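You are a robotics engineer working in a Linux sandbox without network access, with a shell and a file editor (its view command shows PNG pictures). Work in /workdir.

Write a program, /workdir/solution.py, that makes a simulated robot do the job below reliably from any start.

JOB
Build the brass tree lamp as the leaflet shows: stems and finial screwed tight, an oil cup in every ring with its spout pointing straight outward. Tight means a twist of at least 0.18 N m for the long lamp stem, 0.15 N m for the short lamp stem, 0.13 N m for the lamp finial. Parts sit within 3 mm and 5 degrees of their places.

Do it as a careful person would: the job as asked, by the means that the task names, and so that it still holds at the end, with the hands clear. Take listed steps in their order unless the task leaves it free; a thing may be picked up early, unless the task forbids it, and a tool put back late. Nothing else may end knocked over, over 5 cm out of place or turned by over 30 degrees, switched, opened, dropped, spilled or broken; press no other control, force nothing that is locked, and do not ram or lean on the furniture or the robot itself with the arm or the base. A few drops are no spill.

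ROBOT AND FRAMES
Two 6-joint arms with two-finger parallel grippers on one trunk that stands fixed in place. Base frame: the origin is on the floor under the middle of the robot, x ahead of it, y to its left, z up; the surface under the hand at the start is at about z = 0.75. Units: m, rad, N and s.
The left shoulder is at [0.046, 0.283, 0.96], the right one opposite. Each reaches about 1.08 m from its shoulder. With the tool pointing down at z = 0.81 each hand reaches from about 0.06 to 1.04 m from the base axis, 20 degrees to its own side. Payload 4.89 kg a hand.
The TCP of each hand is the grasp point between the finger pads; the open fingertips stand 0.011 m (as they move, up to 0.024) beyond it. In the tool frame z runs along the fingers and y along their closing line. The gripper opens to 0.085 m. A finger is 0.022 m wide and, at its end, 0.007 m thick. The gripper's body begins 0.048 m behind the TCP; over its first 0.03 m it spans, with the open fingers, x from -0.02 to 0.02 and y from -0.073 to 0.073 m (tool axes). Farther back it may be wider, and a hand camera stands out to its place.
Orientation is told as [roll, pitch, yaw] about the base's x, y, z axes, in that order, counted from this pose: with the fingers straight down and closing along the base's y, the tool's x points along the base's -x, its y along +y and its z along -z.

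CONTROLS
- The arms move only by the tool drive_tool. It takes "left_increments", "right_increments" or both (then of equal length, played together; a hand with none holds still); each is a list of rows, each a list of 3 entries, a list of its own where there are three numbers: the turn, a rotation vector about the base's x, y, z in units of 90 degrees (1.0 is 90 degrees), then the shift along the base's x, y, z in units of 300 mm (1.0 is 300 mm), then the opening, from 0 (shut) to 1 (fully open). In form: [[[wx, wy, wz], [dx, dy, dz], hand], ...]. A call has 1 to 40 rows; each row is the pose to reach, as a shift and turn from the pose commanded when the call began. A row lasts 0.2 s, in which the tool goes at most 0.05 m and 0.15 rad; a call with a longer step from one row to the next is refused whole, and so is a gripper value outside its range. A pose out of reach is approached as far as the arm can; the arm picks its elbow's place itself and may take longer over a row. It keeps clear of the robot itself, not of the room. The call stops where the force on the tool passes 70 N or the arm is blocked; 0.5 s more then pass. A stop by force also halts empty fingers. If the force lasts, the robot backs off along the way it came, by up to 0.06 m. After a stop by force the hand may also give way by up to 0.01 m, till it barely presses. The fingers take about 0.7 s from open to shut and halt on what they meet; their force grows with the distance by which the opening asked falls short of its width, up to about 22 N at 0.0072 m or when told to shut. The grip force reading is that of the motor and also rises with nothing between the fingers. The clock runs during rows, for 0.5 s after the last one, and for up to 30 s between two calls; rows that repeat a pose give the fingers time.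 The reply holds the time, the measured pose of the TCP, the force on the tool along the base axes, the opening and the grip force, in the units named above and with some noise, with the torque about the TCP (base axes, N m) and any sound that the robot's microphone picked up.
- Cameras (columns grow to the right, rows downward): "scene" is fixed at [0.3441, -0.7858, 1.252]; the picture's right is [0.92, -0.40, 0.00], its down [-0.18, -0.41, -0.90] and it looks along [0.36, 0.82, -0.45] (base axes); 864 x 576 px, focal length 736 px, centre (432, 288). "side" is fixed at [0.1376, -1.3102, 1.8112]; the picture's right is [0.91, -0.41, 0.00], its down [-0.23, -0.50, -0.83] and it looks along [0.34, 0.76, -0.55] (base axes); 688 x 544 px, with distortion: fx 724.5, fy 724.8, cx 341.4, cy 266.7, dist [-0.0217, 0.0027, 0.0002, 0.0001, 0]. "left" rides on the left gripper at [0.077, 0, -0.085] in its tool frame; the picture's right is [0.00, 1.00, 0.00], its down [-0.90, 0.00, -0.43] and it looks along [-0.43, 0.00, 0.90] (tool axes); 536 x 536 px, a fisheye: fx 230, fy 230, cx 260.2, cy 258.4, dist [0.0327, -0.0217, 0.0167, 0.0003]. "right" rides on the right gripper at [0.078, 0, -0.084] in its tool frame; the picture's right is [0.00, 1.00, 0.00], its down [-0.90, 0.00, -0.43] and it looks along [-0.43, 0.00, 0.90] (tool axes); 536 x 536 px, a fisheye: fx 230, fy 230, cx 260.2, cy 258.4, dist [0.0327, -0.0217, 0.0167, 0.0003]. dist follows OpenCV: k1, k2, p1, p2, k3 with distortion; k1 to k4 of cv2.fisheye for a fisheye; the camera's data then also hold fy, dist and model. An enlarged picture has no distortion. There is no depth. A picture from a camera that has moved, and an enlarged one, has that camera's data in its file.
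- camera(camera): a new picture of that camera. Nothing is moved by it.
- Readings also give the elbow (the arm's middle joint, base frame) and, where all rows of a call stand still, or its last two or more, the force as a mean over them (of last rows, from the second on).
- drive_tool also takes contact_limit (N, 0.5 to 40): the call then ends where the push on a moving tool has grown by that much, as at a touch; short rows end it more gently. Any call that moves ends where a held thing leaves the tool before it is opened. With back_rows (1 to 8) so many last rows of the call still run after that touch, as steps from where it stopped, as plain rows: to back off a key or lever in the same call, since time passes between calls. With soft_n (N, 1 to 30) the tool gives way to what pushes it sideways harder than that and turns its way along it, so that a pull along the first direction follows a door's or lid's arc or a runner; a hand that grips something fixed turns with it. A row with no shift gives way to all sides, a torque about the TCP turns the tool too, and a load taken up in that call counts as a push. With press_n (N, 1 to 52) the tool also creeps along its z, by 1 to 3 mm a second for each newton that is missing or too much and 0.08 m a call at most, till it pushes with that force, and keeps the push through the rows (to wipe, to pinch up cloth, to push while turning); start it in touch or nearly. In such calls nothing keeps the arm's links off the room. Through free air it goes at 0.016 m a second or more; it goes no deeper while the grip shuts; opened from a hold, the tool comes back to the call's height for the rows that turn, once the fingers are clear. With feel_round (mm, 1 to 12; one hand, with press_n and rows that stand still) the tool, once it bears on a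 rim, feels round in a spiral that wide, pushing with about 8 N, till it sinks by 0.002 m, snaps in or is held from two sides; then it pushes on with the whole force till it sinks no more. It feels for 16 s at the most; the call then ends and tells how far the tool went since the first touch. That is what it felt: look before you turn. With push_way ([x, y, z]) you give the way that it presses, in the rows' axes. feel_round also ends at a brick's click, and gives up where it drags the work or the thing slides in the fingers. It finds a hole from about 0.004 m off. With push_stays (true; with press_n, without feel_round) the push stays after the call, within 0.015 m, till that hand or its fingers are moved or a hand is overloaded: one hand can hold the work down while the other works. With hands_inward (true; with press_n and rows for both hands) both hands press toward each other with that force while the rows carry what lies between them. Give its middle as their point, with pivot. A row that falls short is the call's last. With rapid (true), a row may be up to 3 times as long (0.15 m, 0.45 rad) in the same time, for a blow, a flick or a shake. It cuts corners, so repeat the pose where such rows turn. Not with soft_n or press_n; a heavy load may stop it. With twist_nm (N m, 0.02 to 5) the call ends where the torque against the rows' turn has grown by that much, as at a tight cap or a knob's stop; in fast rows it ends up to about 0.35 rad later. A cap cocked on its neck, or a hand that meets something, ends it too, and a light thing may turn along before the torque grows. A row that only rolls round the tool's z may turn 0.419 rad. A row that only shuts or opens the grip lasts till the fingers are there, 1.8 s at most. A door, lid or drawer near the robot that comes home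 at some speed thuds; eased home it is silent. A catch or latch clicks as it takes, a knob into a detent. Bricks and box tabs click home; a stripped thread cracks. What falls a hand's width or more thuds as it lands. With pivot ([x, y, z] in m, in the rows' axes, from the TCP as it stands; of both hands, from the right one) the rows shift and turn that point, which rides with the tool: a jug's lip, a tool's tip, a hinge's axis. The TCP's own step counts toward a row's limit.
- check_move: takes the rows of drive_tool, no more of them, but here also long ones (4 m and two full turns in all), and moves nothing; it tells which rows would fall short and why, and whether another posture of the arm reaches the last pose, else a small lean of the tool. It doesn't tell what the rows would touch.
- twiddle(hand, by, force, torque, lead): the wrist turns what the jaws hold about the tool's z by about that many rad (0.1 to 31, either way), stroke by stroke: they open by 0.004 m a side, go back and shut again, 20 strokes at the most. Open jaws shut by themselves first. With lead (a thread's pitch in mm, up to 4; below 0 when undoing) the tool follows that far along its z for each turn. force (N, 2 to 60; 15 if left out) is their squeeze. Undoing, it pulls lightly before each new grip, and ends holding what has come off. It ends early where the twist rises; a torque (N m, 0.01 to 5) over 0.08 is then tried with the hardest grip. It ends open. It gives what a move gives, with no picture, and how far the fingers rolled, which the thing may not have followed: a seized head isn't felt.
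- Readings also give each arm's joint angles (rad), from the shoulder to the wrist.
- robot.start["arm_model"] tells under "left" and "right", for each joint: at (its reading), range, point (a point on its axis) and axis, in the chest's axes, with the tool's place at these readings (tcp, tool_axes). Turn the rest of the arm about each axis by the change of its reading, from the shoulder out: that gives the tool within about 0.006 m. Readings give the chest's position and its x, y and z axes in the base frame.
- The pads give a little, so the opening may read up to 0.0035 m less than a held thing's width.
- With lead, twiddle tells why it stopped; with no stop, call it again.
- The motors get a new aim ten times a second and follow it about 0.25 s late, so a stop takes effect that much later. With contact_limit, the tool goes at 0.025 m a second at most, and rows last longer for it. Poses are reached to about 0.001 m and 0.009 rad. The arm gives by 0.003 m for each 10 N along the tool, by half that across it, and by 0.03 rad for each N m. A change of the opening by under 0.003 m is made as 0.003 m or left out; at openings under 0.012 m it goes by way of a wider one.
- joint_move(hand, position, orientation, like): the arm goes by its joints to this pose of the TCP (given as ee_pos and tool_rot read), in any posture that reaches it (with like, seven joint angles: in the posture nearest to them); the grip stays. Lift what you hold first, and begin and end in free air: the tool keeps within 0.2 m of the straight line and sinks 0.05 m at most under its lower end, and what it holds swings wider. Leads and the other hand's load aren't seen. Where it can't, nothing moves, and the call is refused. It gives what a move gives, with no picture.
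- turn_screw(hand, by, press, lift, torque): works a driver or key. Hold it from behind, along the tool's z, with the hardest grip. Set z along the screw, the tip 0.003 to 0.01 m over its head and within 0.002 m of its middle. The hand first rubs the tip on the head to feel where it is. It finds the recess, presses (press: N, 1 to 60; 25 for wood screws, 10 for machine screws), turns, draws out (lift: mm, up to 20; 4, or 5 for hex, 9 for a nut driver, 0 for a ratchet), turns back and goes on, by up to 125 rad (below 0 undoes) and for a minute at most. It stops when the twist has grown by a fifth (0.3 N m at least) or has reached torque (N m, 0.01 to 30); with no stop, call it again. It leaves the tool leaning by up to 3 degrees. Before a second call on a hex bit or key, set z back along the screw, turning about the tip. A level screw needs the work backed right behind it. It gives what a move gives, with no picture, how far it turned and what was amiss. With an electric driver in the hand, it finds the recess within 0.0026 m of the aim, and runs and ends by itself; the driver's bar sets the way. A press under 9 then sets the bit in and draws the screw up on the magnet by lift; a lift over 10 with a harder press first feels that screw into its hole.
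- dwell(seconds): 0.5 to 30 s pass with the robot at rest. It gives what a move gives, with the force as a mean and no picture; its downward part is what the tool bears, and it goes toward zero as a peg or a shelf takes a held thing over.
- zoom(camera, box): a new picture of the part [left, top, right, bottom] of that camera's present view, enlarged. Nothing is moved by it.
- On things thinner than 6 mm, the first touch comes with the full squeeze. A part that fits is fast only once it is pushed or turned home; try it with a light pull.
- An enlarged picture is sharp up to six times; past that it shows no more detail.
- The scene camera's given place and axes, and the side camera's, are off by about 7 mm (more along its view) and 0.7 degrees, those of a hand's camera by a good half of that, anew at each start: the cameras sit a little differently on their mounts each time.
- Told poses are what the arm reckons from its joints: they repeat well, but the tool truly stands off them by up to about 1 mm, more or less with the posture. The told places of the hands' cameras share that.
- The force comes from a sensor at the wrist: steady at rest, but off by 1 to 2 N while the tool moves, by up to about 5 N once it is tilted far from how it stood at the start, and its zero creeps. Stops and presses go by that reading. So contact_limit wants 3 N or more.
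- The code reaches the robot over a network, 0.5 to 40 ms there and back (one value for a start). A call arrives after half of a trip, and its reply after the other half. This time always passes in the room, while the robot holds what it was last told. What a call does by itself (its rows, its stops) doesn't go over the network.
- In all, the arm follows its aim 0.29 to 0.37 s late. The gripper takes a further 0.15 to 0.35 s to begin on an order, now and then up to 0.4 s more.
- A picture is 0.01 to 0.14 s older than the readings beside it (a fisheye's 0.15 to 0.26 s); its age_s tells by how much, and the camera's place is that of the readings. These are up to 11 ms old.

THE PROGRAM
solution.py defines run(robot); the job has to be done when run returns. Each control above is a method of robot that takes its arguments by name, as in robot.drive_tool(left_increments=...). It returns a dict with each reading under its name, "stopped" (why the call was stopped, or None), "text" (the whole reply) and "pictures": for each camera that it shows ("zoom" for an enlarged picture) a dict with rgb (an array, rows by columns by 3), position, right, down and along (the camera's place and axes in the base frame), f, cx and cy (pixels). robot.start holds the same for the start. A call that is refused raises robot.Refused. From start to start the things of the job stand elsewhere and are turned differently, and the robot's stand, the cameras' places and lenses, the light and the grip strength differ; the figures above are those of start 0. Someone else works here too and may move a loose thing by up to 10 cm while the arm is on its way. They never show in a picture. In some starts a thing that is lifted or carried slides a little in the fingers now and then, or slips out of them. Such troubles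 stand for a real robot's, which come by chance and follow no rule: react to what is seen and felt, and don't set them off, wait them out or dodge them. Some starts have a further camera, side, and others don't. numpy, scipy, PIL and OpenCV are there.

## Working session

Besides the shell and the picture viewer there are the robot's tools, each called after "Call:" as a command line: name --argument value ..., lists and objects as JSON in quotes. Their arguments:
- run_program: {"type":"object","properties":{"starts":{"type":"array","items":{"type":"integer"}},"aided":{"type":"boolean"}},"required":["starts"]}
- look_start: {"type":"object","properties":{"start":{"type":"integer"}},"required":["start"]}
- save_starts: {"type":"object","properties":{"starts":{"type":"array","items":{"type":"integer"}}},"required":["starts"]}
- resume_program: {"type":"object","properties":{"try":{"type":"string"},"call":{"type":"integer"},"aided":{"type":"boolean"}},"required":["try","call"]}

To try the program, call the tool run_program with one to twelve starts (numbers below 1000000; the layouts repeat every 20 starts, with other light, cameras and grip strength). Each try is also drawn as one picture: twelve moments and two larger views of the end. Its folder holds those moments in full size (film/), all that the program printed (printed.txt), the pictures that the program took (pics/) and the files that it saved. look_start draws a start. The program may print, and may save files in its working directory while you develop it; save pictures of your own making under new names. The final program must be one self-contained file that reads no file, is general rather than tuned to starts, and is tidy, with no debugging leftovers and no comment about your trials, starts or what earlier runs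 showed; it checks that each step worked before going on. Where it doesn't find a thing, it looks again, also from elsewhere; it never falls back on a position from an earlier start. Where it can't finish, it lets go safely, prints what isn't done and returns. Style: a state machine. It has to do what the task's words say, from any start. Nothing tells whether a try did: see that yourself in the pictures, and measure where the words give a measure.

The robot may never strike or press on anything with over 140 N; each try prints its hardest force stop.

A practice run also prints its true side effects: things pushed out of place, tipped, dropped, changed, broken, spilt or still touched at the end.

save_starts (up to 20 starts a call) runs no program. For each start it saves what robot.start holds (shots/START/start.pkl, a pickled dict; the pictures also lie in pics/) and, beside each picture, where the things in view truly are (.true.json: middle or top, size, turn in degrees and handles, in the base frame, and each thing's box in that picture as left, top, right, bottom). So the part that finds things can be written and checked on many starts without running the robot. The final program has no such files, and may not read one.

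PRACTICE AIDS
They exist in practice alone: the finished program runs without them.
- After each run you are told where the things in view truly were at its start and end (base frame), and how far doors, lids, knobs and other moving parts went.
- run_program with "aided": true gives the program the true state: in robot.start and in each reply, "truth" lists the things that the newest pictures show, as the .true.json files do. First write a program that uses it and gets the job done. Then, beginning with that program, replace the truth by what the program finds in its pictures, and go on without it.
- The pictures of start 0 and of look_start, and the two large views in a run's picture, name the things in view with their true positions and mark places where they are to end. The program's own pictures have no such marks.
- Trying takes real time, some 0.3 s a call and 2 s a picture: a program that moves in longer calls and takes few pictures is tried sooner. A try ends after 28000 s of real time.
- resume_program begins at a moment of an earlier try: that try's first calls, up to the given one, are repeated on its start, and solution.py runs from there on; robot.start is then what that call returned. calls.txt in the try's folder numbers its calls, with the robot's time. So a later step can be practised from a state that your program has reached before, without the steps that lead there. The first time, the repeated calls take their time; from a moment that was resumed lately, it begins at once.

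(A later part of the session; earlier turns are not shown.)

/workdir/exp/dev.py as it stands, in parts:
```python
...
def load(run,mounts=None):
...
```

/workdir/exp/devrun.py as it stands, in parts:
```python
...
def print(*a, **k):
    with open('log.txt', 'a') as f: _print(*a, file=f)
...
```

```bash
cd /workdir && ls exp/hook.py 2>/dev/null; ./build.sh exp/devrun.py && python -m py_compile solution.py && wc -l solution.py && cat exp/devrun.py && cat exp/sm.sh && cat src/40_bench.py
```

```text
2397 solution.py


# ---- development wrapper
import pickle, os, io, time, json, traceback
_G = globals()
LEAFLET_WITH_STAND = LEAFLET
_NAMED = {id(v): k for k, v in list(_G.items()) if isinstance(v, (type, Shape)) and not k.startswith('_') and getattr(v, '__module__', None) == __name__}
_SH = {s.name: s for s in PARTS}
class _P(pickle.Pickler):
    def persistent_id(s, o):
        if isinstance(o, _Spy): return ('robot', 0)
        if isinstance(o, Shape) and getattr(o, 'name', None) in _SH: return ('shape', o.name)
        if id(o) in _NAMED and _G[_NAMED[id(o)]] is o: return ('g', _NAMED[id(o)])
    def reducer_override(s, o):
        if isinstance(o, Body): return Body, (o.shape, o.pose)
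        if isinstance(o, Hand):
            d = dict(o.__dict__); d['reading'] = {k: v for k, v in o.reading.items() if k not in ('pictures', 'truth', 'text')}
            d['lens'] = dict(o.lens, rgb=np.zeros((o.lens['rgb'].shape[0], 1, 3), np.uint8))
            return object.__new__, (Hand,), d
        if isinstance(o, Picture):
            return _picture, (dict(rgb=o.raw, f=o.f, cx=o.centre[0] + .5, cy=o.centre[1] + .5), o.tool, o.tool.inv() @ o.camera, o.white_, o.opening_)
        if o is _picture: return NotImplemented
        return NotImplemented
def _picture(data, tool, mount, white, opening):
    P = Picture(data, tool, mount, white, [Body(Shape([box_loft(*b) for b in gripper_boxes(opening)[:8]], spacing=1.0), tool)])
    P.white_, P.opening_ = white, opening
    return P
_NAMED[id(_picture)] = '_picture'
_new = Grip.__new__
Grip.__new__ = lambda cls, *a: _new(cls, *([None] * (5 - len(a))), *a)
class _U(pickle.Unpickler):
    robot = None
    def persistent_load(s, p):
        return s.robot if p[0] == 'robot' else _SH[p[1]] if p[0] == 'shape' else _G[p[1]]
def _dump(o, f):
    with open(f, 'wb') as h: _P(h).dump(o)
def _load(f, robot=None):
    u = _U(open(f, 'rb')); u.robot = robot
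    return u.load()
class _Spy:
    def __init__(s, robot):
        s.robot, s.start, s.Refused, s.n, s.t, s.last = robot, robot.start, robot.Refused, 0, 0, robot.start
    def __getattr__(s, name):
        def call(**kw):
            s.n += 1
            r = s.last = getattr(s.robot, name)(**kw)
            s.t = r.get('t', s.t)
            extra = [l for l in r.get('text', '').splitlines() if 'sound' in l.lower() or 'heard' in l.lower()]
            if extra: print(f'    #{s.n} SOUND', extra)
            if name == 'drive_tool':
                side = 'left' if 'left_increments' in kw else 'right'
                opts = {k: v for k, v in kw.items() if 'increments' not in k}
                if r['stopped'] or _VERBOSE:
                    print(f'    #{s.n} {side[0]} {len(kw[side + "_increments"])} rows {opts} -> {str(r["stopped"]).split("; the commanded")[0].replace("the force on the tool changed by as much as was asked", "touch")} F{np.round(r[side + "_contact_force"], 1)} T{np.round(r[side + "_torque"], 2)} op {r[side + "_opening"] * 1e3:.1f}')
            elif name not in ('zoom', 'dwell'):
                print(f'    #{s.n} {name} {kw} -> {r["stopped"]} |', ' '.join(l for l in r['text'].splitlines() if not l.startswith(('left_', 'right_', 'chest', 't:'))))
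            return r
        return call
_VERBOSE = False
_print = print
def print(*a, **k):
    with open('log.txt', 'a') as f: _print(*a, file=f)
_pics = []
class _Lite:
    def __init__(s, r): s.r = r
    def __reduce__(s): return s.r
_old_picture = Hand.picture
def _new_picture(self, *a):
    P = _old_picture(self, *a); P.white_, P.opening_ = self.white, self.opening
    _pics.append(_Lite((_picture, (dict(rgb=P.raw, f=P.f, cx=P.centre[0] + .5, cy=P.centre[1] + .5), P.tool, P.tool.inv() @ P.camera, P.white_, P.opening_))))
    return P
Hand.picture = _new_picture
_STATES = [k for k, v in vars(Job).items() if callable(v) and k not in ('__init__', 'run', 'goal', 'tool_at', 'hover', 'let_go', 'centre_on_spindle') and v.__code__.co_argcount == 1]
def _wrap(name, fn):
    def state(self):
        spy = self.hands[0].robot
        _dump((self, name, spy.n), f'snap/{spy.n:04d}_{name}.pkl')
        m = self.move
        print(f'[{spy.n} t={spy.t:.0f} cpu={time.process_time():.0f}] {name}' + (f' {m.hand.side[0]} {m.body.shape.name} {m.body.middle.round(3)} -> {describe(m.step) if m.step else m.goal.p.round(3)} tilt {m.body.pose.tilt / DEG:.0f}->{m.goal.tilt / DEG:.0f} lean {angle_between((m.body.pose @ m.grip.tool).axis, -Z) / DEG:.0f} w {m.grip.width / MM:.0f}{" DRAG" * m.dragged}' if name == 'approach' else ''), flush=True)
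        n = spy.n; _pics.clear()
        try: return fn(self)
        finally:
            if _pics: _dump(list(_pics), f'snap/{n:04d}_{name}.pics')
    state.__name__ = name
    return state
for _k in _STATES: setattr(Job, _k, _wrap(_k, getattr(Job, _k)))
_fh = fit_held
def fit_held(picture, held, others):
    r = _fh(picture, held, others); T = picture.tool; pinch = Z * held.shape.hold.height
    print('    held: shift', (T.R.T @ (r.pose(pinch) - held.pose(pinch)) / MM).round(2), 'turn', (T.R.T @ rotvec(r.pose.R @ held.pose.R.T) / DEG).round(1), 'agr %.2f->%.2f like %.2f' % (agreement([picture], held, others), agreement([picture], r, others), likeness([picture], r, others)))
    return r
_lf = Lamp.fitted
def _fitted(self, pictures, others):
    r = _lf(self, pictures, others)
    fr = [b for s, b in r.items() if s.shape is not CUP]
    print('    lamp: shift', ((r.foot.pose.p - self.foot.pose.p) / MM).round(2), 'yaws', np.round([b.pose.yaw / DEG for b in fr if b.shape in TIERS], 1), 'agr', np.round([agreement(pictures, b, [o for o in r.values() if o is not b] + others) for b in fr], 2))
    return r
Lamp.fitted = _fitted
_fr = fit_resting
def fit_resting(pictures, body, others, reach=3 * MM):
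    r = _fr(pictures, body, others, reach)
    if reach > 5 * MM: print('    close: shift', ((r.middle - body.middle) / MM).round(2), 'turn %.1f agr %.2f like %.2f' % (rotvec(r.pose.R @ body.pose.R.T)[2] / DEG, agreement(pictures, r, others), likeness(pictures, r, others)))
    return r
_fs = fit_seated
def fit_seated(pictures, body, others):
    r = _fs(pictures, body, others)
    print('    seated', body.shape.name, 'off', ((r.pose.p - body.pose.p) / MM).round(2), 'tilt %.1f turn %.1f agr %.2f' % (r.pose.tilt / DEG, wrap(r.pose.yaw - body.pose.yaw) / DEG, agreement(pictures, r, others)))
    return r
_ft = Hand.feel_to
def _feel(self, *legs, **k):
    r = _ft(self, *legs, **k)
    print('      felt', r, 'off goal', ((self.pose.p - legs[-1][0].p) / MM).round(2))
    return r
Hand.feel_to = _feel
np.set_printoptions(precision=3, suppress=True, linewidth=200)
def run(robot):
    os.makedirs('snap', exist_ok=True)
    spy = _Spy(robot)
    if robot.start['t'] > 1:
        job, name, spy.n = _load(open('/workdir/exp/resume.txt').read().strip(), spy)
        for h in job.hands: h.reading = robot.start
        fresh = Job.__new__(Job); _si = Station.__init__; Station.__init__ = lambda *a: None; Job.__init__(fresh, None); Station.__init__ = _si
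        for o, f in ((job, fresh), (job.bench, Bench())):
            for k, v in vars(f).items(): vars(o).setdefault(k, v)
    else:
        job, name = Job(spy), 'look_round'
    if os.path.exists('/workdir/exp/hook.py'): exec(open('/workdir/exp/hook.py').read(), dict(_G, job=job, spy=spy, _G=_G))
    job.run(getattr(job, name))
    if not vars(job).keys() & set(_STATES + ['run']): _dump((job, 'end', spy.n), 'snap/end.pkl')
_sf = Stray.find
def _find(self, shapes):
    t = time.process_time(); r = _sf(self, shapes)
    print('    stray: seeds', len(self.seeds), 'views', len(self.pictures), r and (r.shape.name, r.middle.round(3), 'tilt %.0f agr %.2f like %.2f' % (r.pose.tilt / DEG, agreement(self.pictures, r, self.known), likeness(self.pictures, r, self.known))), '%.0fs' % (time.process_time() - t))
    return r
Stray.find = _find
_pf = Plan.find
def _pfind(self, wanted, least):
    r = _pf(self, wanted, least)
    if len(r) < 8: print('    plan:', [(b.shape.name, b.middle.round(3).tolist(), round(b.pose.tilt / DEG)) for b in r])
    return r
Plan.find = _pfind
_hw = Hand.wait
def _wait(self, *a):
    _hw(self, *a); print('      wait: Tz %.3f op %.1f yaw %.3f' % (self.read('torque')[2], self.opening / MM, self.pose.yaw))
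Hand.wait = _wait
def _judge(spy):
    T = {}
    for cam in ('scene', 'left', 'right'):
        for t in spy.robot.camera(camera=cam).get('truth') or []:
            T[(t['name'], tuple(t['centre']))] = t
    tiers = {t['name']: t for t in T.values() if 'tier' in t['name']}
    if not tiers: return
    out = []
    for c in (t for t in T.values() if 'cup' in t['name']):
        best = None
        for sh in TIERS:
            if sh.name in tiers:
                t = tiers[sh.name]; y0 = t['yaw'] + {6: 30, 4: 45, 3: _SMALL}[sh.arms]
                foot = next(x for x in T.values() if 'foot' in x['name'])
                for k in range(sh.arms):
                    a = y0 * DEG + k * sh.period
                    d = np.array(c['centre']) - np.array([*foot['centre'][:2], t['centre'][2] + 0.008]) - sh.reach * heading(a) - 0.0043 * heading(c["yaw"] * DEG)
                    if best is None or np.linalg.norm(d) < best[0]: best = np.linalg.norm(d), wrap(c['yaw'] * DEG - a) / DEG, c['tilt'], sh.arms
        out.append(best)
    print('JUDGE', [(t['name'][:6], t['yaw'], t['tilt'], t['centre'][2]) for t in T.values() if 'cup' not in t['name']])
    print('JUDGE cups', len(out), ' '.join('%d:%.0f/%.0f/%.0f' % (n, d / MM, y, t) for d, y, t, n in sorted(out, key=lambda o: -o[3])))
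_SMALL = 90
_run = run
def run(robot):
    _run(robot)
    _judge(_Spy(robot))
_hf = Hand.follow
def _follow(self, poses, **k):
    poses = list(poses); r = _hf(self, poses, **k)
    if len(poses) == 1 and not k: print('      step: Tz %.2f op %.1f gf %.0f' % (self.read('torque')[2], self.opening / MM, self.read('gripper_force')))
    return r
Hand.follow = _follow
#!/bin/bash
# summary of the runs with this number
for d in /workdir/runs/$1_start*; do echo "== $(basename $d) $(grep -E '^\[' $d/log.txt | tail -1)"
grep -E "^[a-zA-Z]|SOUND|DROP|stray: seeds [1-9]" $d/log.txt | sed 's/; the commanded pose is now the measured one//; s/stopped in row . (.* hand): //' | cut -c1-${2:-190}
awk '/\] tighten$/{printf " |"} $1=="step:"{printf " %s", $3; g=$7} /twiddle.*.by.: 0.3,/{printf " TW"} END{print " gf", g}' $d/log.txt; done


# ---------------------------------------------------------------- the table, the lamp, and room to move

Step = collections.namedtuple('Step', 'shape level ring')
FOOT_STEP = Step(FOOT, -1, 0)
STEPS = [step for level, tier in enumerate(TIERS) for step in (
    Step(tier, level, 0), Step(SPINDLES[level], level, 0), *(Step(CUP, level, k) for k in range(tier.arms)))]
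ALLOWED_SHIFT, ALLOWED_TURN = 3 * MM, 5 * DEG
TABLE_HEIGHT, TRAVEL_GAP = 0.75, 15 * MM


def describe(step):
    return f'oil cup {step.ring + 1} of the {TIERS[step.level].name}' if step.shape is CUP else step.shape.name


class Lamp(dict):
    """The parts that are on the lamp, by their steps."""

    @property
    def foot(self):
        return self[FOOT_STEP]

    def tier(self, level):
        return self[Step(TIERS[level], level, 0)]

    def carrier(self, level):
        """The foot or stem whose stud takes the tier and the spindle of this level."""
        return self[Step(SPINDLES[level - 1], level - 1, 0)] if level else self.foot

    def shoulder(self, level):
        return self.carrier(level).pose(Z * self.carrier(level).shape.shoulder)

    def stud_top(self, level):
        return self.carrier(level).pose(Z * self.carrier(level).shape.height)

    def place(self, step):
        """Where the part of this step belongs."""
        if step.shape is CUP:
            return self.tier(step.level).pose @ TIERS[step.level].seat(step.ring)
        if step.shape in SPINDLES:
            return upright(self.shoulder(step.level) + Z * HUB_HEIGHT)
        return upright(self.shoulder(step.level), step.shape.turn + (self.tier(0).pose.yaw if self.tiers() else 0))

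    def places(self, step):
        """The poses that do for this step, as the part looks the same in them."""
        place = self.place(step)
        count = step.shape.arms if step.shape in TIERS else 1
        return [place.turned(Z * k * 2 * math.pi / count) for k in range(count)]

    def holds(self, body, step, share=2 / 3):
        """Whether the body sits as the part of this step should, within this share of what the job allows."""
        if body is None:
            return False
        place = self.place(step)
        aside, height = np.linalg.norm((body.pose.p - place.p)[:2]), abs((body.pose.p - place.p)[2])
        turn = 0 if step.shape in SPINDLES else min(abs(wrap(body.pose.yaw - pose.yaw)) for pose in self.places(step))
        return max(aside, height) < share * ALLOWED_SHIFT and max(body.pose.tilt, turn) < share * ALLOWED_TURN

    def finished(self):
        lamp = Lamp(self)
        for step in STEPS:
            lamp.setdefault(step, Body(step.shape, lamp.place(step)))
        return lamp

    def moved(self, shift, plays=np.zeros((len(TIERS), 3))):
        """The lamp shifted, and each tier with its cups moved on its stud by an x, y and turn of its own."""
        lamp = Lamp()
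        for step, body in self.items():
            x, y, turn = plays[step.level] * (step.shape is CUP or step.shape in TIERS)
            lamp[step] = body.at(body.pose.turned(Z * turn, self.foot.pose.p).shifted(shift + x * X + y * Y))
        return lamp

    def frame(self):
        return [body for step, body in self.items() if step.shape is not CUP]

    def tiers(self):
        return [step for step in STEPS if step.shape in TIERS and step in self]

    def laden(self, level):
        return any(step.shape is CUP and step.level == level for step in self)

    def aligned(self, pictures, steps, span, others):
        """The lamp with the tiers of these steps turned, by up to span, as the pictures show them."""
        plays = np.zeros((len(TIERS), 3))
        for step in steps:
            rest = [body for body in self.frame() if body is not self[step]] + others
            plays[step.level, 2] = find_arms(pictures, self[step], min(span, step.shape.period / 2), rest)
        return self.moved(np.zeros(3), plays)

    def fitted(self, pictures, others):
        """The lamp at its best pose nearby. Its cups are left out of the fit, as they may have shifted."""
        def arranged(x):
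            return lamp.moved(x[:3], x[4:].reshape(-1, 3) + Z * x[3])

        cups = [body for step, body in self.items() if step.shape is CUP]
        lamp = self.aligned(pictures, [step for step in self.tiers()[-1:] if not self.laden(step.level)], 5 * DEG, others + cups)
        spread = [3 * MM, 3 * MM, 1 * MM, 2 * DEG] + [0.3 * MM, 0.3 * MM, 0.5 * DEG] * len(TIERS)
        return arranged(adjust(pictures, lambda x: (arranged(x).frame(), None), spread, REACHES, others + cups))

    def sought(self, pictures, reach, others):
        """The lamp as the pictures show it within this reach of where it is, its tiers turned any way."""
        lamp = self
        for span, step in ((reach, max(reach / 40, 1 * MM)), (3 * MM, 1 * MM)):
            shifts = lattice([X, Y], span, step)
            score = sum(slide(pictures, body, shifts, step, others) for body in lamp.frame() if body.shape not in TIERS)
            lamp = lamp.moved(shifts[np.argmax(score)])
        return lamp.aligned(pictures, lamp.tiers(), math.pi, others).fitted(pictures, others)

    def agreement(self, pictures, others):
        """How well the frame agrees with the pictures: as a whole, or its worst tier among those shown well.

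        Less is asked of a tier that carries cups, as they blur the edges of its rings.
        """
        scores, counts, tiers = [], [], []
        for step, body in self.items():
            if step.shape is not CUP:
                rest = [other for other in self.values() if other is not body] + others
                scores.append(agreement(pictures, body, rest))
                counts.append(sum(len(picture.visible_edges(body, rest)) for picture in pictures))
                if step.shape in TIERS and counts[-1] > 150:
                    tiers.append(scores[-1] + 0.1 * self.laden(step.level))
        return min([np.dot(scores, counts) / max(sum(counts), 100), *tiers])


class Bench:
    """What is known to be on the table. unseen is the height to keep clear while things aren't found yet."""

    def __init__(self):
        self.level, self.unseen = TABLE_HEIGHT, 0.0
        self.leaflet = self.mat = None
        self.lamp, self.loose = Lamp(), []
        self.specks, self.bare = (), np.zeros((0, 3))
        self.failed_poses, self.tried_spots, self.used_spots, self.flaws = [], [], [], []

    def floor(self, points, margin=8 * MM):
        """The height of the mat, or of the table beside it, under these points. margin narrows the mat."""
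        return self.level if self.mat is None else np.where(within(points, self.mat, margin), self.level, TABLE_HEIGHT)

    def fixtures(self):
        return [self.leaflet, *self.lamp.values()] if self.leaflet else []

    def others(self, body=None):
        return [b for b in self.fixtures() + self.loose if b is not body]

    def cloud(self, without=None):
        return point_tree(tuple(self.others(without)) + self.specks)

    def replace(self, old, new=None):
        self.loose = [body for body in self.loose if body is not old] + ([new] if new else [])
        return new

    @contextlib.contextmanager
    def trying(self, tool):
        """Remembers this pose of the tool as a poor one, unless the block gets through without trouble."""
        self.failed_poses.append(tool)
        yield
        self.failed_poses.pop()

    def adopt_cups(self):
        """Counts as mounted the loose cups that sit well in a ring."""
        for step, body in itertools.product(STEPS, self.loose):
            if step.shape is body.shape is CUP and Step(TIERS[step.level], step.level, 0) in self.lamp:
                if step not in self.lamp and self.lamp.holds(body, step):
                    self.lamp[step] = body
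                    self.replace(body)

    def missing(self):
        return PARTS - collections.Counter(body.shape for body in self.others())

    def free_spots(self, without):
        """Bare places on the mat, and how far it is from each to the nearest thing as seen from above."""
        return self.bare, cKDTree(self.cloud(without).data[::3, :2]).query(self.bare[:, :2])[0]


@functools.lru_cache(8)
def point_tree(bodies):
    return cKDTree(np.concatenate([np.zeros((1, 3))] + [body.skin for body in bodies]), balanced_tree=False)


class Room:
    """How near a hand, its arm and its load would come to what is on the table."""

    def __init__(self, bench, arm, opening, load=None, without=None):
        self.bench, self.arm, self.load, self.floor = bench, arm, load, bench.level + bench.unseen
        self.cloud, self.boxes = bench.cloud(without), gripper_boxes(opening)
        self.coarse, self.corners = self.cloud.data[::15], box_corners(self.boxes)

    def near(self, pose, boxes):
        low, high = boxes[:, 0].min(0) - 2 * TRAVEL_GAP, boxes[:, 1].max(0) + 2 * TRAVEL_GAP
        around = self.cloud.query_ball_point(pose((low + high) / 2), np.linalg.norm(high - low) / 2)
        local = pose.inv()(self.cloud.data[around])
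        return box_distance(local[((local > low) & (local < high)).all(1)], boxes)

    def height(self, points):
        return (points[:, 2] - self.bench.floor(points, -8 * MM)).min() - self.bench.unseen

    def gap(self, pose):
        """The least distance, told up to twice the travel gap."""
        gaps = [2 * TRAVEL_GAP, self.height(pose(self.corners)), self.near(pose, self.boxes)]
        for a, b, radius in self.arm.links(pose):
            gaps.append(min(segment_distance(self.coarse, a, b), a[2] - self.floor, b[2] - self.floor) - radius - 0.01)
        if self.load:
            points = pose(self.load.skin[::len(self.load.skin) // 300 + 1])
            gaps += [self.height(points), self.cloud.query(points, distance_upper_bound=gaps[0])[0].min()]
        return min(gaps)

    def passes(self, a, b, needed):
        """Whether the straight way is within reach, with the gap that needed(pose) asks for all along."""
        poses, slack = self.arm.between(a, b, 12 * MM, 0.1), min(0.0, self.arm.slack(a) - 1 * MM)
        return all(self.arm.slack(pose) >= slack and self.gap(pose) >= needed(pose)
                   for pose in poses[2::4] + poses[::4] + poses[1::2])

    def raised(self, pose, height):
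        """The pose lifted to this height, and drawn toward the shoulder if the reach asks for that."""
        roll, p = self.arm.roll(pose), np.array([*pose.p[:2], max(height, pose.p[2])])
        for _ in range(30):
            lifted = self.arm.posed(p, pose.axis, roll)
            if self.arm.slack(lifted) >= min(0.01, self.arm.slack(pose)) - 1e-6:
                break
            p = p + 5 * MM * unit((self.arm.base - p) * [1, 1, 0])
        return lifted

    def retreat(self, pose, distance):
        """A pose clear of things: straight up, or back along the fingers where that has more room."""
        def room(goal):
            return min(self.gap(station) for station in self.arm.between(pose, goal, 6 * MM, 0.1)[1:])

        up, back = self.raised(pose, pose.p[2] + distance), pose.shifted(-pose.axis * distance)
        return back if room(up) < 1 * MM < room(back) and self.arm.slack(back) > 0 else up

    def route(self, start, goal, margin=TRAVEL_GAP):
        """The legs of a low, short and clear way to the goal, or None. Only near its ends may it be as tight as they are."""
        ends = [(pose.p, min(self.gap(pose), margin) - 1.5 * MM) for pose in (start, goal)]
        if self.arm.slack(goal) < 0 or ends[1][1] < 0:
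            return None

        def needed(pose):
            return min(margin, *(gap + 0.1 * np.linalg.norm(pose.p - p) for p, gap in ends))

        detours = [(0, 0.0, 0), *itertools.product(range(3), (0.04, 0.1, 0.2), range(0, 360, 60))]
        options = itertools.product(np.arange(0, 0.42, 0.03), detours)
        for rise, (which, size, way) in sorted(options, key=lambda option: option[0] + option[1][1]):
            height = min(start.p[2], goal.p[2]) + rise
            stations = [self.raised(start, height), self.raised(goal, height)]
            if which == 2:
                across = self.arm.between(*stations, 0.02, 0.1)
                stations.insert(1, across[len(across) // 2])
            k = (0, -1, 1)[which]
            stations[k] = self.arm.posed(stations[k].p + size * heading(way * DEG), stations[k].axis, self.arm.roll(stations[k]))
            if all(self.passes(a, b, needed) for a, b in itertools.pairwise([start, *stations, goal])):
                return stations + [goal]
        return None
```

Call:
run_program --starts '[9170]'

```text
start 9170: the program ran to its end; ended at 1811 s after 533 calls; force stops 0; side effects: none; picture: runs/047_start9170/film.png
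truly, at the start (base frame, m): lamp foot middle [0.77, 0.05, 0.81], turned -90.0 degrees; oil cup middle [0.675, -0.109, 0.772], turned -90.0 degrees; oil cup middle [0.675, -0.184, 0.772], turned -90.0 degrees; oil cup middle [0.675, -0.259, 0.772], turned -90.0 degrees; large lamp tier middle [0.75, 0.355, 0.767], turned 0.0 degrees; oil cup middle [0.749, -0.109, 0.772], turned -90.0 degrees; oil cup middle [0.749, -0.184, 0.772], turned -90.0 degrees; medium lamp tier middle [0.91, 0.215, 0.767], turned -70.0 degrees; oil cup middle [0.675, -0.334, 0.772], turned -90.0 degrees; oil cup middle [0.749, -0.259, 0.772], turned -90.0 degrees; oil cup middle [0.749, -0.334, 0.772], turned -90.0 degrees; oil cup middle [0.823, -0.109, 0.772], turned -90.0 degrees; small lamp tier middle [0.941, 0.398, 0.767], turned -75.0 degrees; oil cup middle [0.823, -0.184, 0.772], turned -90.0 degrees; oil cup middle [0.823, -0.259, 0.772], turned -90.0 degrees; oil cup middle [0.823, -0.334, 0.772], turned -90.0 degrees
truly, at the end (base frame, m): lamp foot middle [0.768, 0.053, 0.81], turned -92.0 degrees; oil cup middle [0.725, 0.136, 0.85], turned 117.0 degrees; oil cup middle [0.809, -0.029, 0.85], turned -63.0 degrees; oil cup middle [0.717, 0.008, 0.936], turned -138.0 degrees; large lamp tier middle [0.768, 0.053, 0.842], turned -33.0 degrees; oil cup middle [0.861, 0.049, 0.85], turned -4.0 degrees; oil cup middle [0.675, 0.058, 0.85], turned 177.0 degrees; medium lamp tier middle [0.768, 0.053, 0.928], turned -93.0 degrees; oil cup middle [0.74, 0.011, 1.004], turned -123.0 degrees; oil cup middle [0.818, 0.099, 0.936], turned 42.0 degrees; oil cup middle [0.818, 0.05, 1.004], turned -4.0 degrees; oil cup middle [0.819, 0.13, 0.85], turned 57.0 degrees; small lamp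 tier middle [0.78, 0.052, 0.996], turned -94.0 degrees; oil cup middle [0.718, -0.024, 0.85], turned -123.0 degrees; oil cup middle [0.721, 0.104, 0.936], turned 132.0 degrees; oil cup middle [0.746, 0.098, 1.004], turned 116.0 degrees
```

```bash
cd /workdir; exp/sm.sh 047; cat runs/047_start9170/printed.txt | tail -5; grep -E "approach .*(finial|stem)" runs/047_start9170/log.txt
```

```text
== 047_start9170 [529 t=1776 cpu=276] finish
approach: the oil cup is not where it was
The lamp is built.
 | TW 0.32 | TW | TW gf 23
[70 t=202 cpu=75] approach l long lamp stem [ 0.899 -0.027  0.773] -> [0.774 0.283 0.773] tilt 90->90 lean 15 w 28
[93 t=288 cpu=82] approach l long lamp stem [0.726 0.274 0.773] -> [0.716 0.278 0.759] tilt 90->0 lean 52 w 28
[106 t=323 cpu=84] approach l long lamp stem [0.716 0.278 0.807] -> long lamp stem tilt 0->0 lean 0 w 28
[262 t=814 cpu=151] approach r short lamp stem [ 0.974 -0.118  0.773] -> [ 0.668 -0.163  0.773] tilt 90->90 lean 30 w 28
[286 t=899 cpu=158] approach r short lamp stem [ 0.704 -0.149  0.773] -> [ 0.716 -0.152  0.759] tilt 90->0 lean 37 w 28
[298 t=933 cpu=159] approach l short lamp stem [ 0.716 -0.152  0.798] -> short lamp stem tilt 0->0 lean 0 w 28
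[411 t=1321 cpu=192] approach r lamp finial [ 0.898 -0.249  0.795] -> [ 0.716 -0.182  0.759] tilt 0->0 lean 0 w 26
[425 t=1358 cpu=193] approach l lamp finial [ 0.716 -0.182  0.795] -> lamp finial tilt 0->0 lean 0 w 26
[428 t=1370 cpu=194] approach l lamp finial [ 0.715 -0.172  0.795] -> lamp finial tilt 0->0 lean 0 w 26
```

View /workdir/runs/047_start9170/film.png

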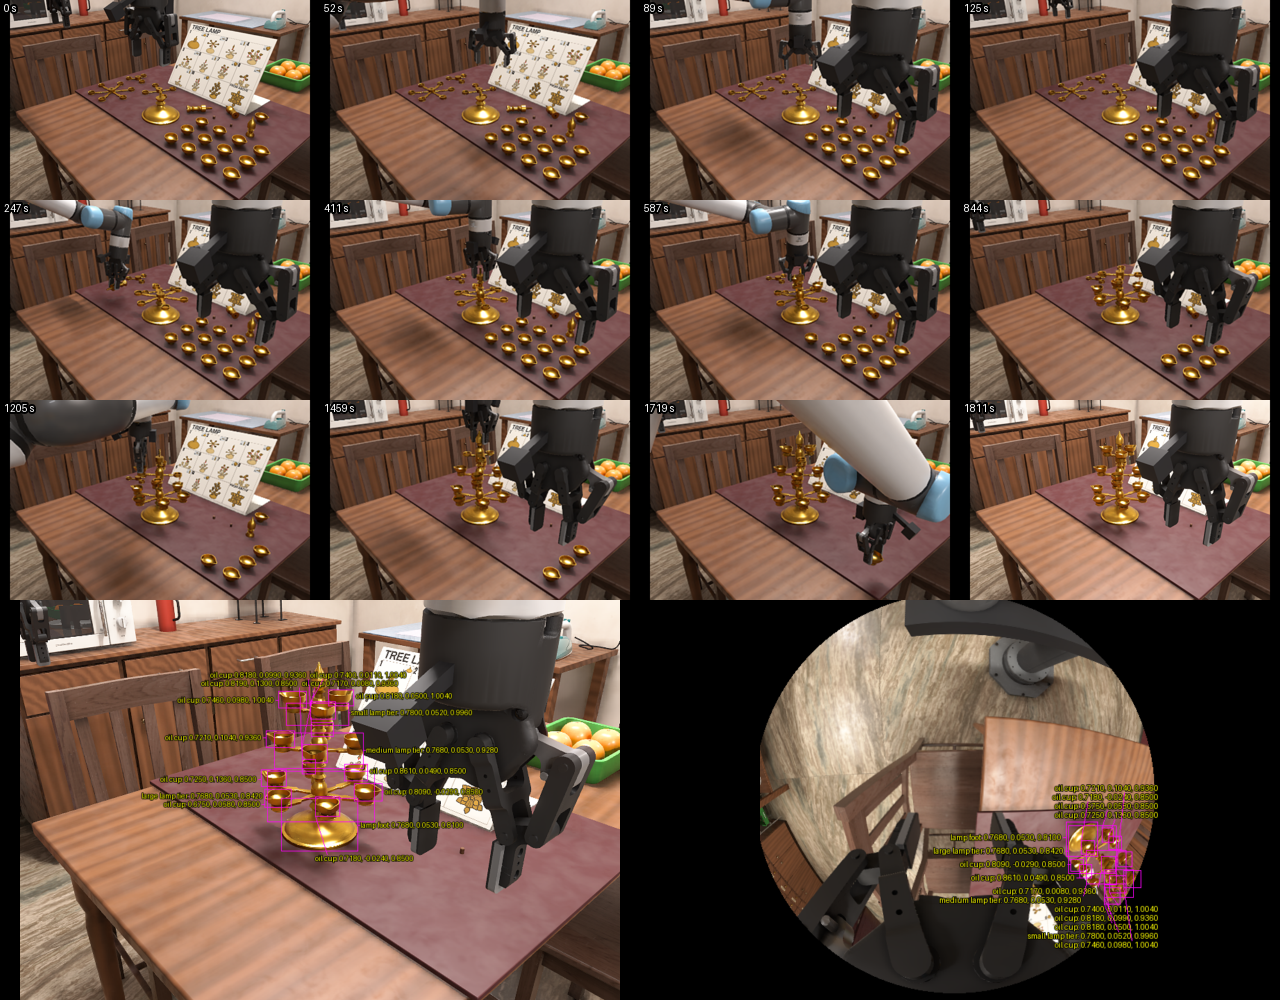

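```bash
cd /workdir && python - <<'E'
import json,glob
for s in range(20):
    T={}
    for f in glob.glob(f'shots/{s}/pics/*.true.json'):
        d=json.load(open(f))
        for t in (d if isinstance(d,list) else d.get('things',[])):
            if 'foot' in t.get('name',''): T=t
    print(s,T.get('centre'))
E
cat src/30_hand.py; cat exp/r12.py; cat exp/mc.py
```

```text
0 [0.67, 0.05, 0.81]
1 [0.67, 0.05, 0.81]
2 [0.72, 0.1, 0.81]
3 [0.72, 0.0, 0.81]
4 [0.769, -0.071, 0.81]
5 [0.67, 0.05, 0.81]
6 [0.67, 0.05, 0.81]
7 [0.67, 0.0, 0.81]
8 [0.72, 0.0, 0.81]
9 [0.69, 0.169, 0.81]
10 [0.77, 0.05, 0.81]
11 [0.67, 0.05, 0.81]
12 [0.67, 0.05, 0.81]
13 [0.72, 0.035, 0.81]
14 [0.67, 0.0, 0.81]
15 [0.67, 0.05, 0.81]
16 [0.62, 0.1, 0.81]
17 [0.62, 0.0, 0.81]
18 [0.71, -0.019, 0.81]
19 [0.62, 0.1, 0.81]

# ---------------------------------------------------------------- arms and hands

DOWN = np.diag([-1.0, 1.0, -1.0])
FULL_OPENING, PAD_WIDTH = 85.3 * MM, 22 * MM
TOLD_MOUNT = Pose(np.array([[0, 1, 0], [-0.90286, 0, -0.42993], [-0.42993, 0, 0.90286]]).T, (0.0769, 0, -0.0843))


def fingertip(opening):
    """How far the pads reach beyond the TCP."""
    return np.interp(opening / MM, [0, 30, 41, 51, 70, 85], [24, 23.7, 22.4, 21, 16.5, 11]) * MM


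def gripper_boxes(opening):
    """The gripper as boxes in the tool frame: (box, low or high corner, axis)."""
    half, tip = opening / 2 / MM, fingertip(opening) / MM
    side = [[(-11, half, tip - 17), (11, half + 7, tip)],
            [(-11, half, tip - 43), (11, half + 11.5, tip - 14)],
            [(-19, half, tip - 61), (19, min(half + 38, 73), tip - 43)],
            [(-20, 0, -100), (20, 73, min(tip - 61, -48))]]
    other = [[(x0, -y1, z0), (x1, -y0, z1)] for (x0, y0, z0), (x1, y1, z1) in side]
    rest = [[(-38, -38, -200), (38, 38, -88)], [(30, -15, -122), (98, 15, -76)], [(-55, -22, -122), (-30, 22, -78)]]
    return np.array(side + other + rest, float) * MM


def box_loft(low, high):
    (x0, y0, z0), (x1, y1, z1) = low / MM, high / MM
    return prism([(x0, y0), (x1, y0), (x1, y1), (x0, y1)], z0, z1)


def box_corners(boxes):
    return np.stack([boxes[:, [i, j, k], [0, 1, 2]] for i in (0, 1) for j in (0, 1) for k in (0, 1)], 1).reshape(-1, 3)


def box_distance(points, boxes):
    if not len(points):
        return 1.0
    outside = np.maximum(boxes[:, None, 0] - points, points - boxes[:, None, 1])
    return math.sqrt((np.maximum(outside, 0) ** 2).sum(2).min())


def segment_distance(points, a, b):
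    share = np.clip((points - a) @ (b - a) / ((b - a) @ (b - a)), 0, 1)
    return np.linalg.norm(points - a - share[:, None] * (b - a), axis=1).min(initial=1.0)


class Arm:
    """Elbow-up kinematics of one arm, measured from the robot's own description of it."""

    def __init__(self, start, side):
        model = start['arm_model'][side]
        points = np.array(model['point']) + start['chest position']
        across = np.array(model['axis'][1])
        flat = points - np.outer(points @ across, across)
        self.base = points[0]
        self.upper_arm, self.forearm = np.linalg.norm(flat[3] - flat[1]), np.linalg.norm(flat[4] - flat[3])
        self.offset, self.wrist = (points[6] - points[0]) @ across, np.linalg.norm(flat[6, :2] - flat[4, :2])
        self.tool = np.linalg.norm(points[5] - start['chest position'] - model['tcp'] + self.wrist * unit(
            np.cross(across, Z)))
        self.roll_limit = model['range'][6][1] - 0.06

    def wrist_frame(self, p, axis):
        """The wrist's place, the direction across the arm's plane, and the axis of the last joint but one."""
        wrist = p - self.tool * axis
        out = (wrist - self.base)[:2]
        forward = bearing(out) - math.asin(np.clip(self.offset / np.linalg.norm(out), -1, 1))
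        across = heading(forward + math.pi / 2)
        return wrist, across, unit(np.cross(axis, across))

    def roll(self, pose):
        """The angle of the last joint."""
        ahead = self.wrist_frame(pose.p, pose.axis)[2]
        return math.atan2(np.cross(ahead, pose.R[:, 0]) @ pose.axis, -ahead @ pose.R[:, 0])

    def posed(self, p, axis, roll):
        x = rot(-axis * roll) @ -self.wrist_frame(p, axis)[2]
        return Pose(np.column_stack([x, np.cross(axis, x), axis]), p)

    def slack(self, pose):
        """How much farther the arm could stretch; negative where the pose can't be had."""
        wrist, across, ahead = self.wrist_frame(pose.p, pose.axis)
        span = np.linalg.norm(wrist - self.wrist * ahead - self.offset * across - self.base)
        if abs(self.roll(pose)) > self.roll_limit or abs(pose.axis @ across) > 0.9 or span < 0.3:
            return -1.0
        return self.upper_arm + self.forearm - 0.006 - span

    def links(self, pose):
        """The wrist and forearm as capsules: two ends and a radius each."""
        wrist, across, ahead = self.wrist_frame(pose.p, pose.axis)
        knuckle = wrist - self.wrist * ahead
        line = knuckle - self.offset * across - self.base
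        span = min(np.linalg.norm(line), self.upper_arm + self.forearm)
        bend = math.acos(min(1.0, (self.upper_arm ** 2 + span ** 2 - self.forearm ** 2) / (2 * self.upper_arm * span)))
        elbow = self.base + self.upper_arm * (rot(-across * bend) @ unit(line))
        return [(wrist + 0.09 * pose.axis, wrist - 0.03 * pose.axis, 0.046), (wrist, knuckle - 0.03 * ahead, 0.046),
                (knuckle, self.base + line, 0.048), (self.base + line, elbow, 0.05)]

    def between(self, a, b, step, turn):
        """Poses from a (left out) to b, the last joint turning the way that its range allows."""
        roll_a, roll_b = self.roll(a), self.roll(b)
        lean = rotvec(swing(a.axis, b.axis))
        spin = abs(roll_b - roll_a) + np.linalg.norm(lean) + abs(wrap(bearing(b.p - self.base) - bearing(a.p - self.base)))
        count = int(max(np.linalg.norm(b.p - a.p) / step, spin / turn)) + 1
        return [self.posed(a.p + s * (b.p - a.p), rot(s * lean) @ a.axis, roll_a + s * (roll_b - roll_a))
                for s in np.arange(1, count + 1) / count]


class Hand:
    """One arm with its gripper and camera. Poses are in the frame in which the cameras place things."""

    def __init__(self, robot, side):
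        self.robot, self.side, self.arm = robot, side, Arm(robot.start, side)
        self.reading, self.lens = robot.start, robot.start['pictures'][side]
        self.white = white_level(self.lens['rgb'])
        self.mount, self.offset, self.bias = TOLD_MOUNT, np.zeros(3), np.zeros(3)
        self.asked = FULL_OPENING
        self.load = None
        self.tool_of(self.lens)

    def read(self, name):
        return np.array(self.reading[f'{self.side}_{name}'], float)

    @property
    def pose(self):
        R = Rotation.from_euler('xyz', self.read('tool_rot')).as_matrix() @ DOWN
        return Pose(R, self.read('ee_pos') + self.bias + self.offset)

    @property
    def opening(self):
        return float(self.read('opening'))

    @property
    def held(self):
        """The load where it is now; load itself is told in the tool's frame."""
        return self.load.at(self.pose @ self.load.pose)

    @property
    def gripping(self):
        return self.asked == 0 and self.opening > 4 * MM

    def note_slip(self):
        """Takes a load to hang by its upper end, if the fingers have closed on a thinner place than its hold."""
        if self.gripping and self.opening < self.load.shape.hold.width - 4 * MM:
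            pose = self.load.pose
            pinched = pose.inv()(Z * fingertip(self.opening))[2]
            self.load = self.load.at(pose.shifted(pose.axis * (pinched - self.load.shape.height + 9 * MM)))

    def tool_of(self, data):
        axes = Rotation.from_matrix(np.column_stack([data['right'], data['down'], data['along']])).as_matrix()
        tool = Pose(axes, data['position']) @ TOLD_MOUNT.inv()
        self.bias = tool.p - self.read('ee_pos')
        return tool.shifted(self.offset)

    def call(self, control, /, **arguments):
        try:
            self.reading = getattr(self.robot, control)(**arguments)
        except self.robot.Refused as refusal:
            raise Trouble(f'{control} was refused: {refusal}')
        return self.reading['stopped']

    def follow(self, poses, **options):
        """Drives through the poses, one a row. Returns why it ended early, or None."""
        poses, grip = list(poses), self.asked / FULL_OPENING
        while poses:
            here, rows = self.pose, []
            while poses and len(rows) < 40 and np.linalg.norm(turn := rotvec(poses[0].R @ here.R.T)) < 2.9:
                last = poses.pop(0)
                rows.append([(turn / (math.pi / 2)).tolist(), ((last.p - here.p) / 0.3).tolist(), grip])
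            if stopped := self.call('drive_tool', **{f'{self.side}_increments': rows}, **options):
                return stopped
            if np.linalg.norm(self.pose.p - last.p) > 6 * MM and 'press_n' not in options:
                return 'the arm fell short'
        return None

    def leg(self, a, b, step, turn=0.12):
        """Rows along the straight way from a to b, easing in at the start and out at the end."""
        poses = [a, *self.arm.between(a, b, step / 10, turn / 10)]
        way = np.cumsum([max(np.linalg.norm(q.p - p.p) / step, np.linalg.norm(rotvec(q.R @ p.R.T)) / turn)
                         for p, q in itertools.pairwise(poses)])
        marks = [0.0]
        while marks[-1] < way[-1]:
            marks.append(marks[-1] + min(1.0, 0.3 * len(marks), max(0.2, (way[-1] - marks[-1]) / 2)))
        return [poses[1 + i] for i in np.searchsorted(way[:-1], marks[1:])]

    def move(self, *goals, step=0.04, **options):
        rows = [pose for a, b in itertools.pairwise([self.pose, *goals]) for pose in self.leg(a, b, step)]
        if stopped := self.follow(rows + [goals[-1]] * 2, **options):
            raise Trouble(f'the {self.side} hand was stopped: {stopped}')

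    def settle(self, goal, **options):
        """Goes to a goal nearby and takes out what is left of the error."""
        for _ in range(3):
            self.move(goal, step=0.015, **options)
            if np.linalg.norm(self.pose.p - goal.p) < 0.25 * MM:
                break

    def feel_to(self, *legs, limit=4.0):
        """Goes along the legs, each a goal and a row's length, unless it touches something. Returns whether it did."""
        poses = [self.pose]
        for goal, step in legs:
            poses += self.arm.between(poses[-1], goal, step, 0.03)
        return bool(self.follow(poses[1:] + poses[-1:], contact_limit=limit))

    def set_opening(self, opening):
        self.asked = min(opening, FULL_OPENING)
        self.follow([self.pose] * 4)

    def wait(self, seconds=0.5):
        self.call('dwell', seconds=seconds)

    def picture(self, centre, radius):
        """An enlarged picture of a ball of this radius round the centre."""
        sight = (self.pose @ self.mount).inv()(centre)
        aim = np.arctan2(sight[:2], sight[2]).clip(-0.8, 0.8)
        spread = np.arcsin(np.clip(radius / np.hypot(sight[:2], sight[2]), 0.05, 0.9))
        left, top, right, bottom = np.tan(np.clip([aim - spread, aim + spread], -0.92, 0.92)).ravel()
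        corners = np.array([(left, top), (right, top), (right, bottom), (left, bottom)])
        angle = np.arctan(np.linalg.norm(corners, axis=1, keepdims=True))
        bent = angle * np.polyval([*self.lens['dist'][::-1], 1], angle ** 2)
        u, v = np.sort(self.lens['f'] * bent * unit(corners) + (self.lens['cx'], self.lens['cy']), axis=0).T
        box = np.array([u[1], v[1], u[2], v[2]]).clip(0, self.lens['rgb'].shape[0] - 1)
        data = self.robot.zoom(camera=self.side, box=box.round().astype(int).tolist())['pictures']['zoom']
        tool, self.white = self.tool_of(data), np.maximum(self.white, white_level(data['rgb']))
        fingers = Shape([box_loft(*box) for box in gripper_boxes(self.opening)[:8]], spacing=1.0)
        return Picture(data, tool, self.mount, self.white, [Body(fingers, tool)])

    def eye_on(self, point, distance, side, slant, lean=0.0):
        """The tool pose that puts the camera on this side of the point, slanted so far from overhead."""
        R = rot(Z * (side + math.pi)) @ rot(-Y * lean) @ DOWN
        eye = point + distance * (math.sin(slant) * heading(side) + math.cos(slant) * Z)
        return Pose(R, eye - R @ self.mount.p)
import sys; sys.argv = sys.argv[:1]
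exec(open('/workdir/exp/mc.py').read())
job = _load([f for f in FILES if '4010' in f][0])[0]; b = job.bench; b.used_spots = []
for step in STEPS[:15]:
    part = sorted((x for x in b.loose if x.shape is step.shape), key=Planner(b, job.hands).from_axis)[0]
    b.replace(part); b.lamp[step] = part.at(b.lamp.place(step))
old = next(x for x in b.loose if x.shape is SPINDLES[2]); new = b.replace(old, old.at(upright([0.9, -0.25, b.level])))
P = Planner(b, job.hands); t = time.process_time()
print(np.array(P.spots(new, 0.014))[:, :2].round(2).tolist())
m = P.next_move(STEPS[15]); print(m and (m.hand.side, m.goal.p, m.step), '%.0fs' % (time.process_time() - t))
exec(open('/workdir/exp/off.py').read())
FILES = [sorted(glob.glob(d + '/snap/*choose.pkl'))[0] for d in sorted(glob.glob('/workdir/runs/03[678]*')) if '5133' not in d]
def attitude(shape, rng, dropped):
    yaw = rot(Z * rng.uniform(0, 2 * math.pi))
    if shape in SPINDLES: return yaw @ (shape.rests[1].pose.R if rng.random() < (0.9 if dropped else 0.6) else np.eye(3))
    if shape is CUP and dropped: return yaw @ [np.eye(3), rot(X * 56 * DEG), rot(X * math.pi)][rng.choice(3, p=[.45, .35, .2])]
    return yaw
def setup(seed):
    rng = np.random.default_rng(seed)
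    f = FILES[rng.integers(len(FILES))]
    job = _load(f)[0]; b = job.bench; b.used_spots = []; b.failed_poses = []
    P = lambda: Planner(b, job.hands)
    def ff(step, keep=None):
        parts = sorted((x for x in b.loose if x.shape is step.shape and x is not keep), key=P().from_axis)
        if not parts: return False
        b.replace(parts[0]); b.lamp[step] = parts[0].at(b.lamp.place(step)); return True
    w = np.array([1 if s.shape is CUP else 2.5 for s in STEPS]); k = rng.choice(len(STEPS), p=w / w.sum())
    early = rng.random() < 0.25
    for s in STEPS[:0 if early else k]: ff(s)
    step = STEPS[k]
    body = sorted((x for x in b.loose if x.shape is step.shape), key=P().from_axis)[0]
    dropped = not early and rng.random() < 0.6
    cloud = b.cloud(body)
    for _ in range(500):
        p = body.middle + (rng.random() ** 2 * (b.lamp.foot.pose.p - body.middle) if dropped else 0) + rng.uniform(0.02, 0.1) * heading(rng.uniform(0, 7))
        p[2] = b.floor(p, 0)
        new = body.at(upright(p) @ resting(body.shape, attitude(body.shape, rng, dropped)))
        if cloud.query(new.skin)[0].min() > 1.5 * MM and p[0] < b.leaflet.pose.p[0] + 0.05 * (abs(p[1] - b.leaflet.pose.p[1]) > 0.24): break
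    b.replace(body, new)
    return job, new, ff, f.split('/')[3][9:] + f' {"early" if early else "drop" if dropped else "moved"} k{k} {body.shape.name} {(new.middle - b.lamp.foot.pose.p)[:2].round(3)} tilt {new.pose.tilt / DEG:.0f}', rng
def episode(seed, verbose=False):
    job, odd, ff, txt, rng = setup(seed); b = job.bench; t0 = time.process_time(); first = True; log = []
    for step in STEPS:
        if step in b.lamp: continue
        if not first and ff(step, odd): continue
        first = False
        for n in range(9):
            m = Planner(b, job.hands).next_move(step)
            if not m: return job, f'DEAD {txt} at {describe(step)} {log}'
            if verbose: print(describe(step), m.hand.side, m.body.shape.name, m.body.middle, '->', m.goal.p, bool(m.step), m.dragged, round(m.goal.tilt / DEG))
            if m.step:
                b.replace(m.body); b.lamp[step] = m.body.at(m.goal); b.used_spots = []; break
            goal = m.goal.shifted(rng.normal(0, 0.0005, 3) * [1, 1, 0])
            if not m.dragged and m.body.shape is CUP and 60 * DEG < goal.tilt < 100 * DEG:
                R = rot(Z * bearing(goal.axis)) @ rot(Y * 56 * DEG) @ rot(Z * 2.0); goal = upright(np.array([*m.body.at(goal).middle[:2], b.level])) @ resting(CUP, R)
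            new = b.replace(m.body, m.body.at(goal)); b.used_spots.append(m.goal.p)
            log.append(('drag ' if m.dragged else '') + m.body.shape.name.split()[-1] + '%.0f' % (goal.tilt / DEG))
            if m.body is odd: odd = new
        else: return job, f'LOOP {txt} at {describe(step)} {log}'
    return job, f'ok {txt} {log} {time.process_time() - t0:.0f}s'
if __name__ == '__main__' and len(sys.argv) > 2:
    for seed in range(int(sys.argv[1]), int(sys.argv[2])):
        try: print(seed, episode(seed, len(sys.argv) > 3)[1], flush=True)
        except Exception as e: print(seed, 'CRASH', repr(e), traceback.format_exc()[-600:], flush=True)
```

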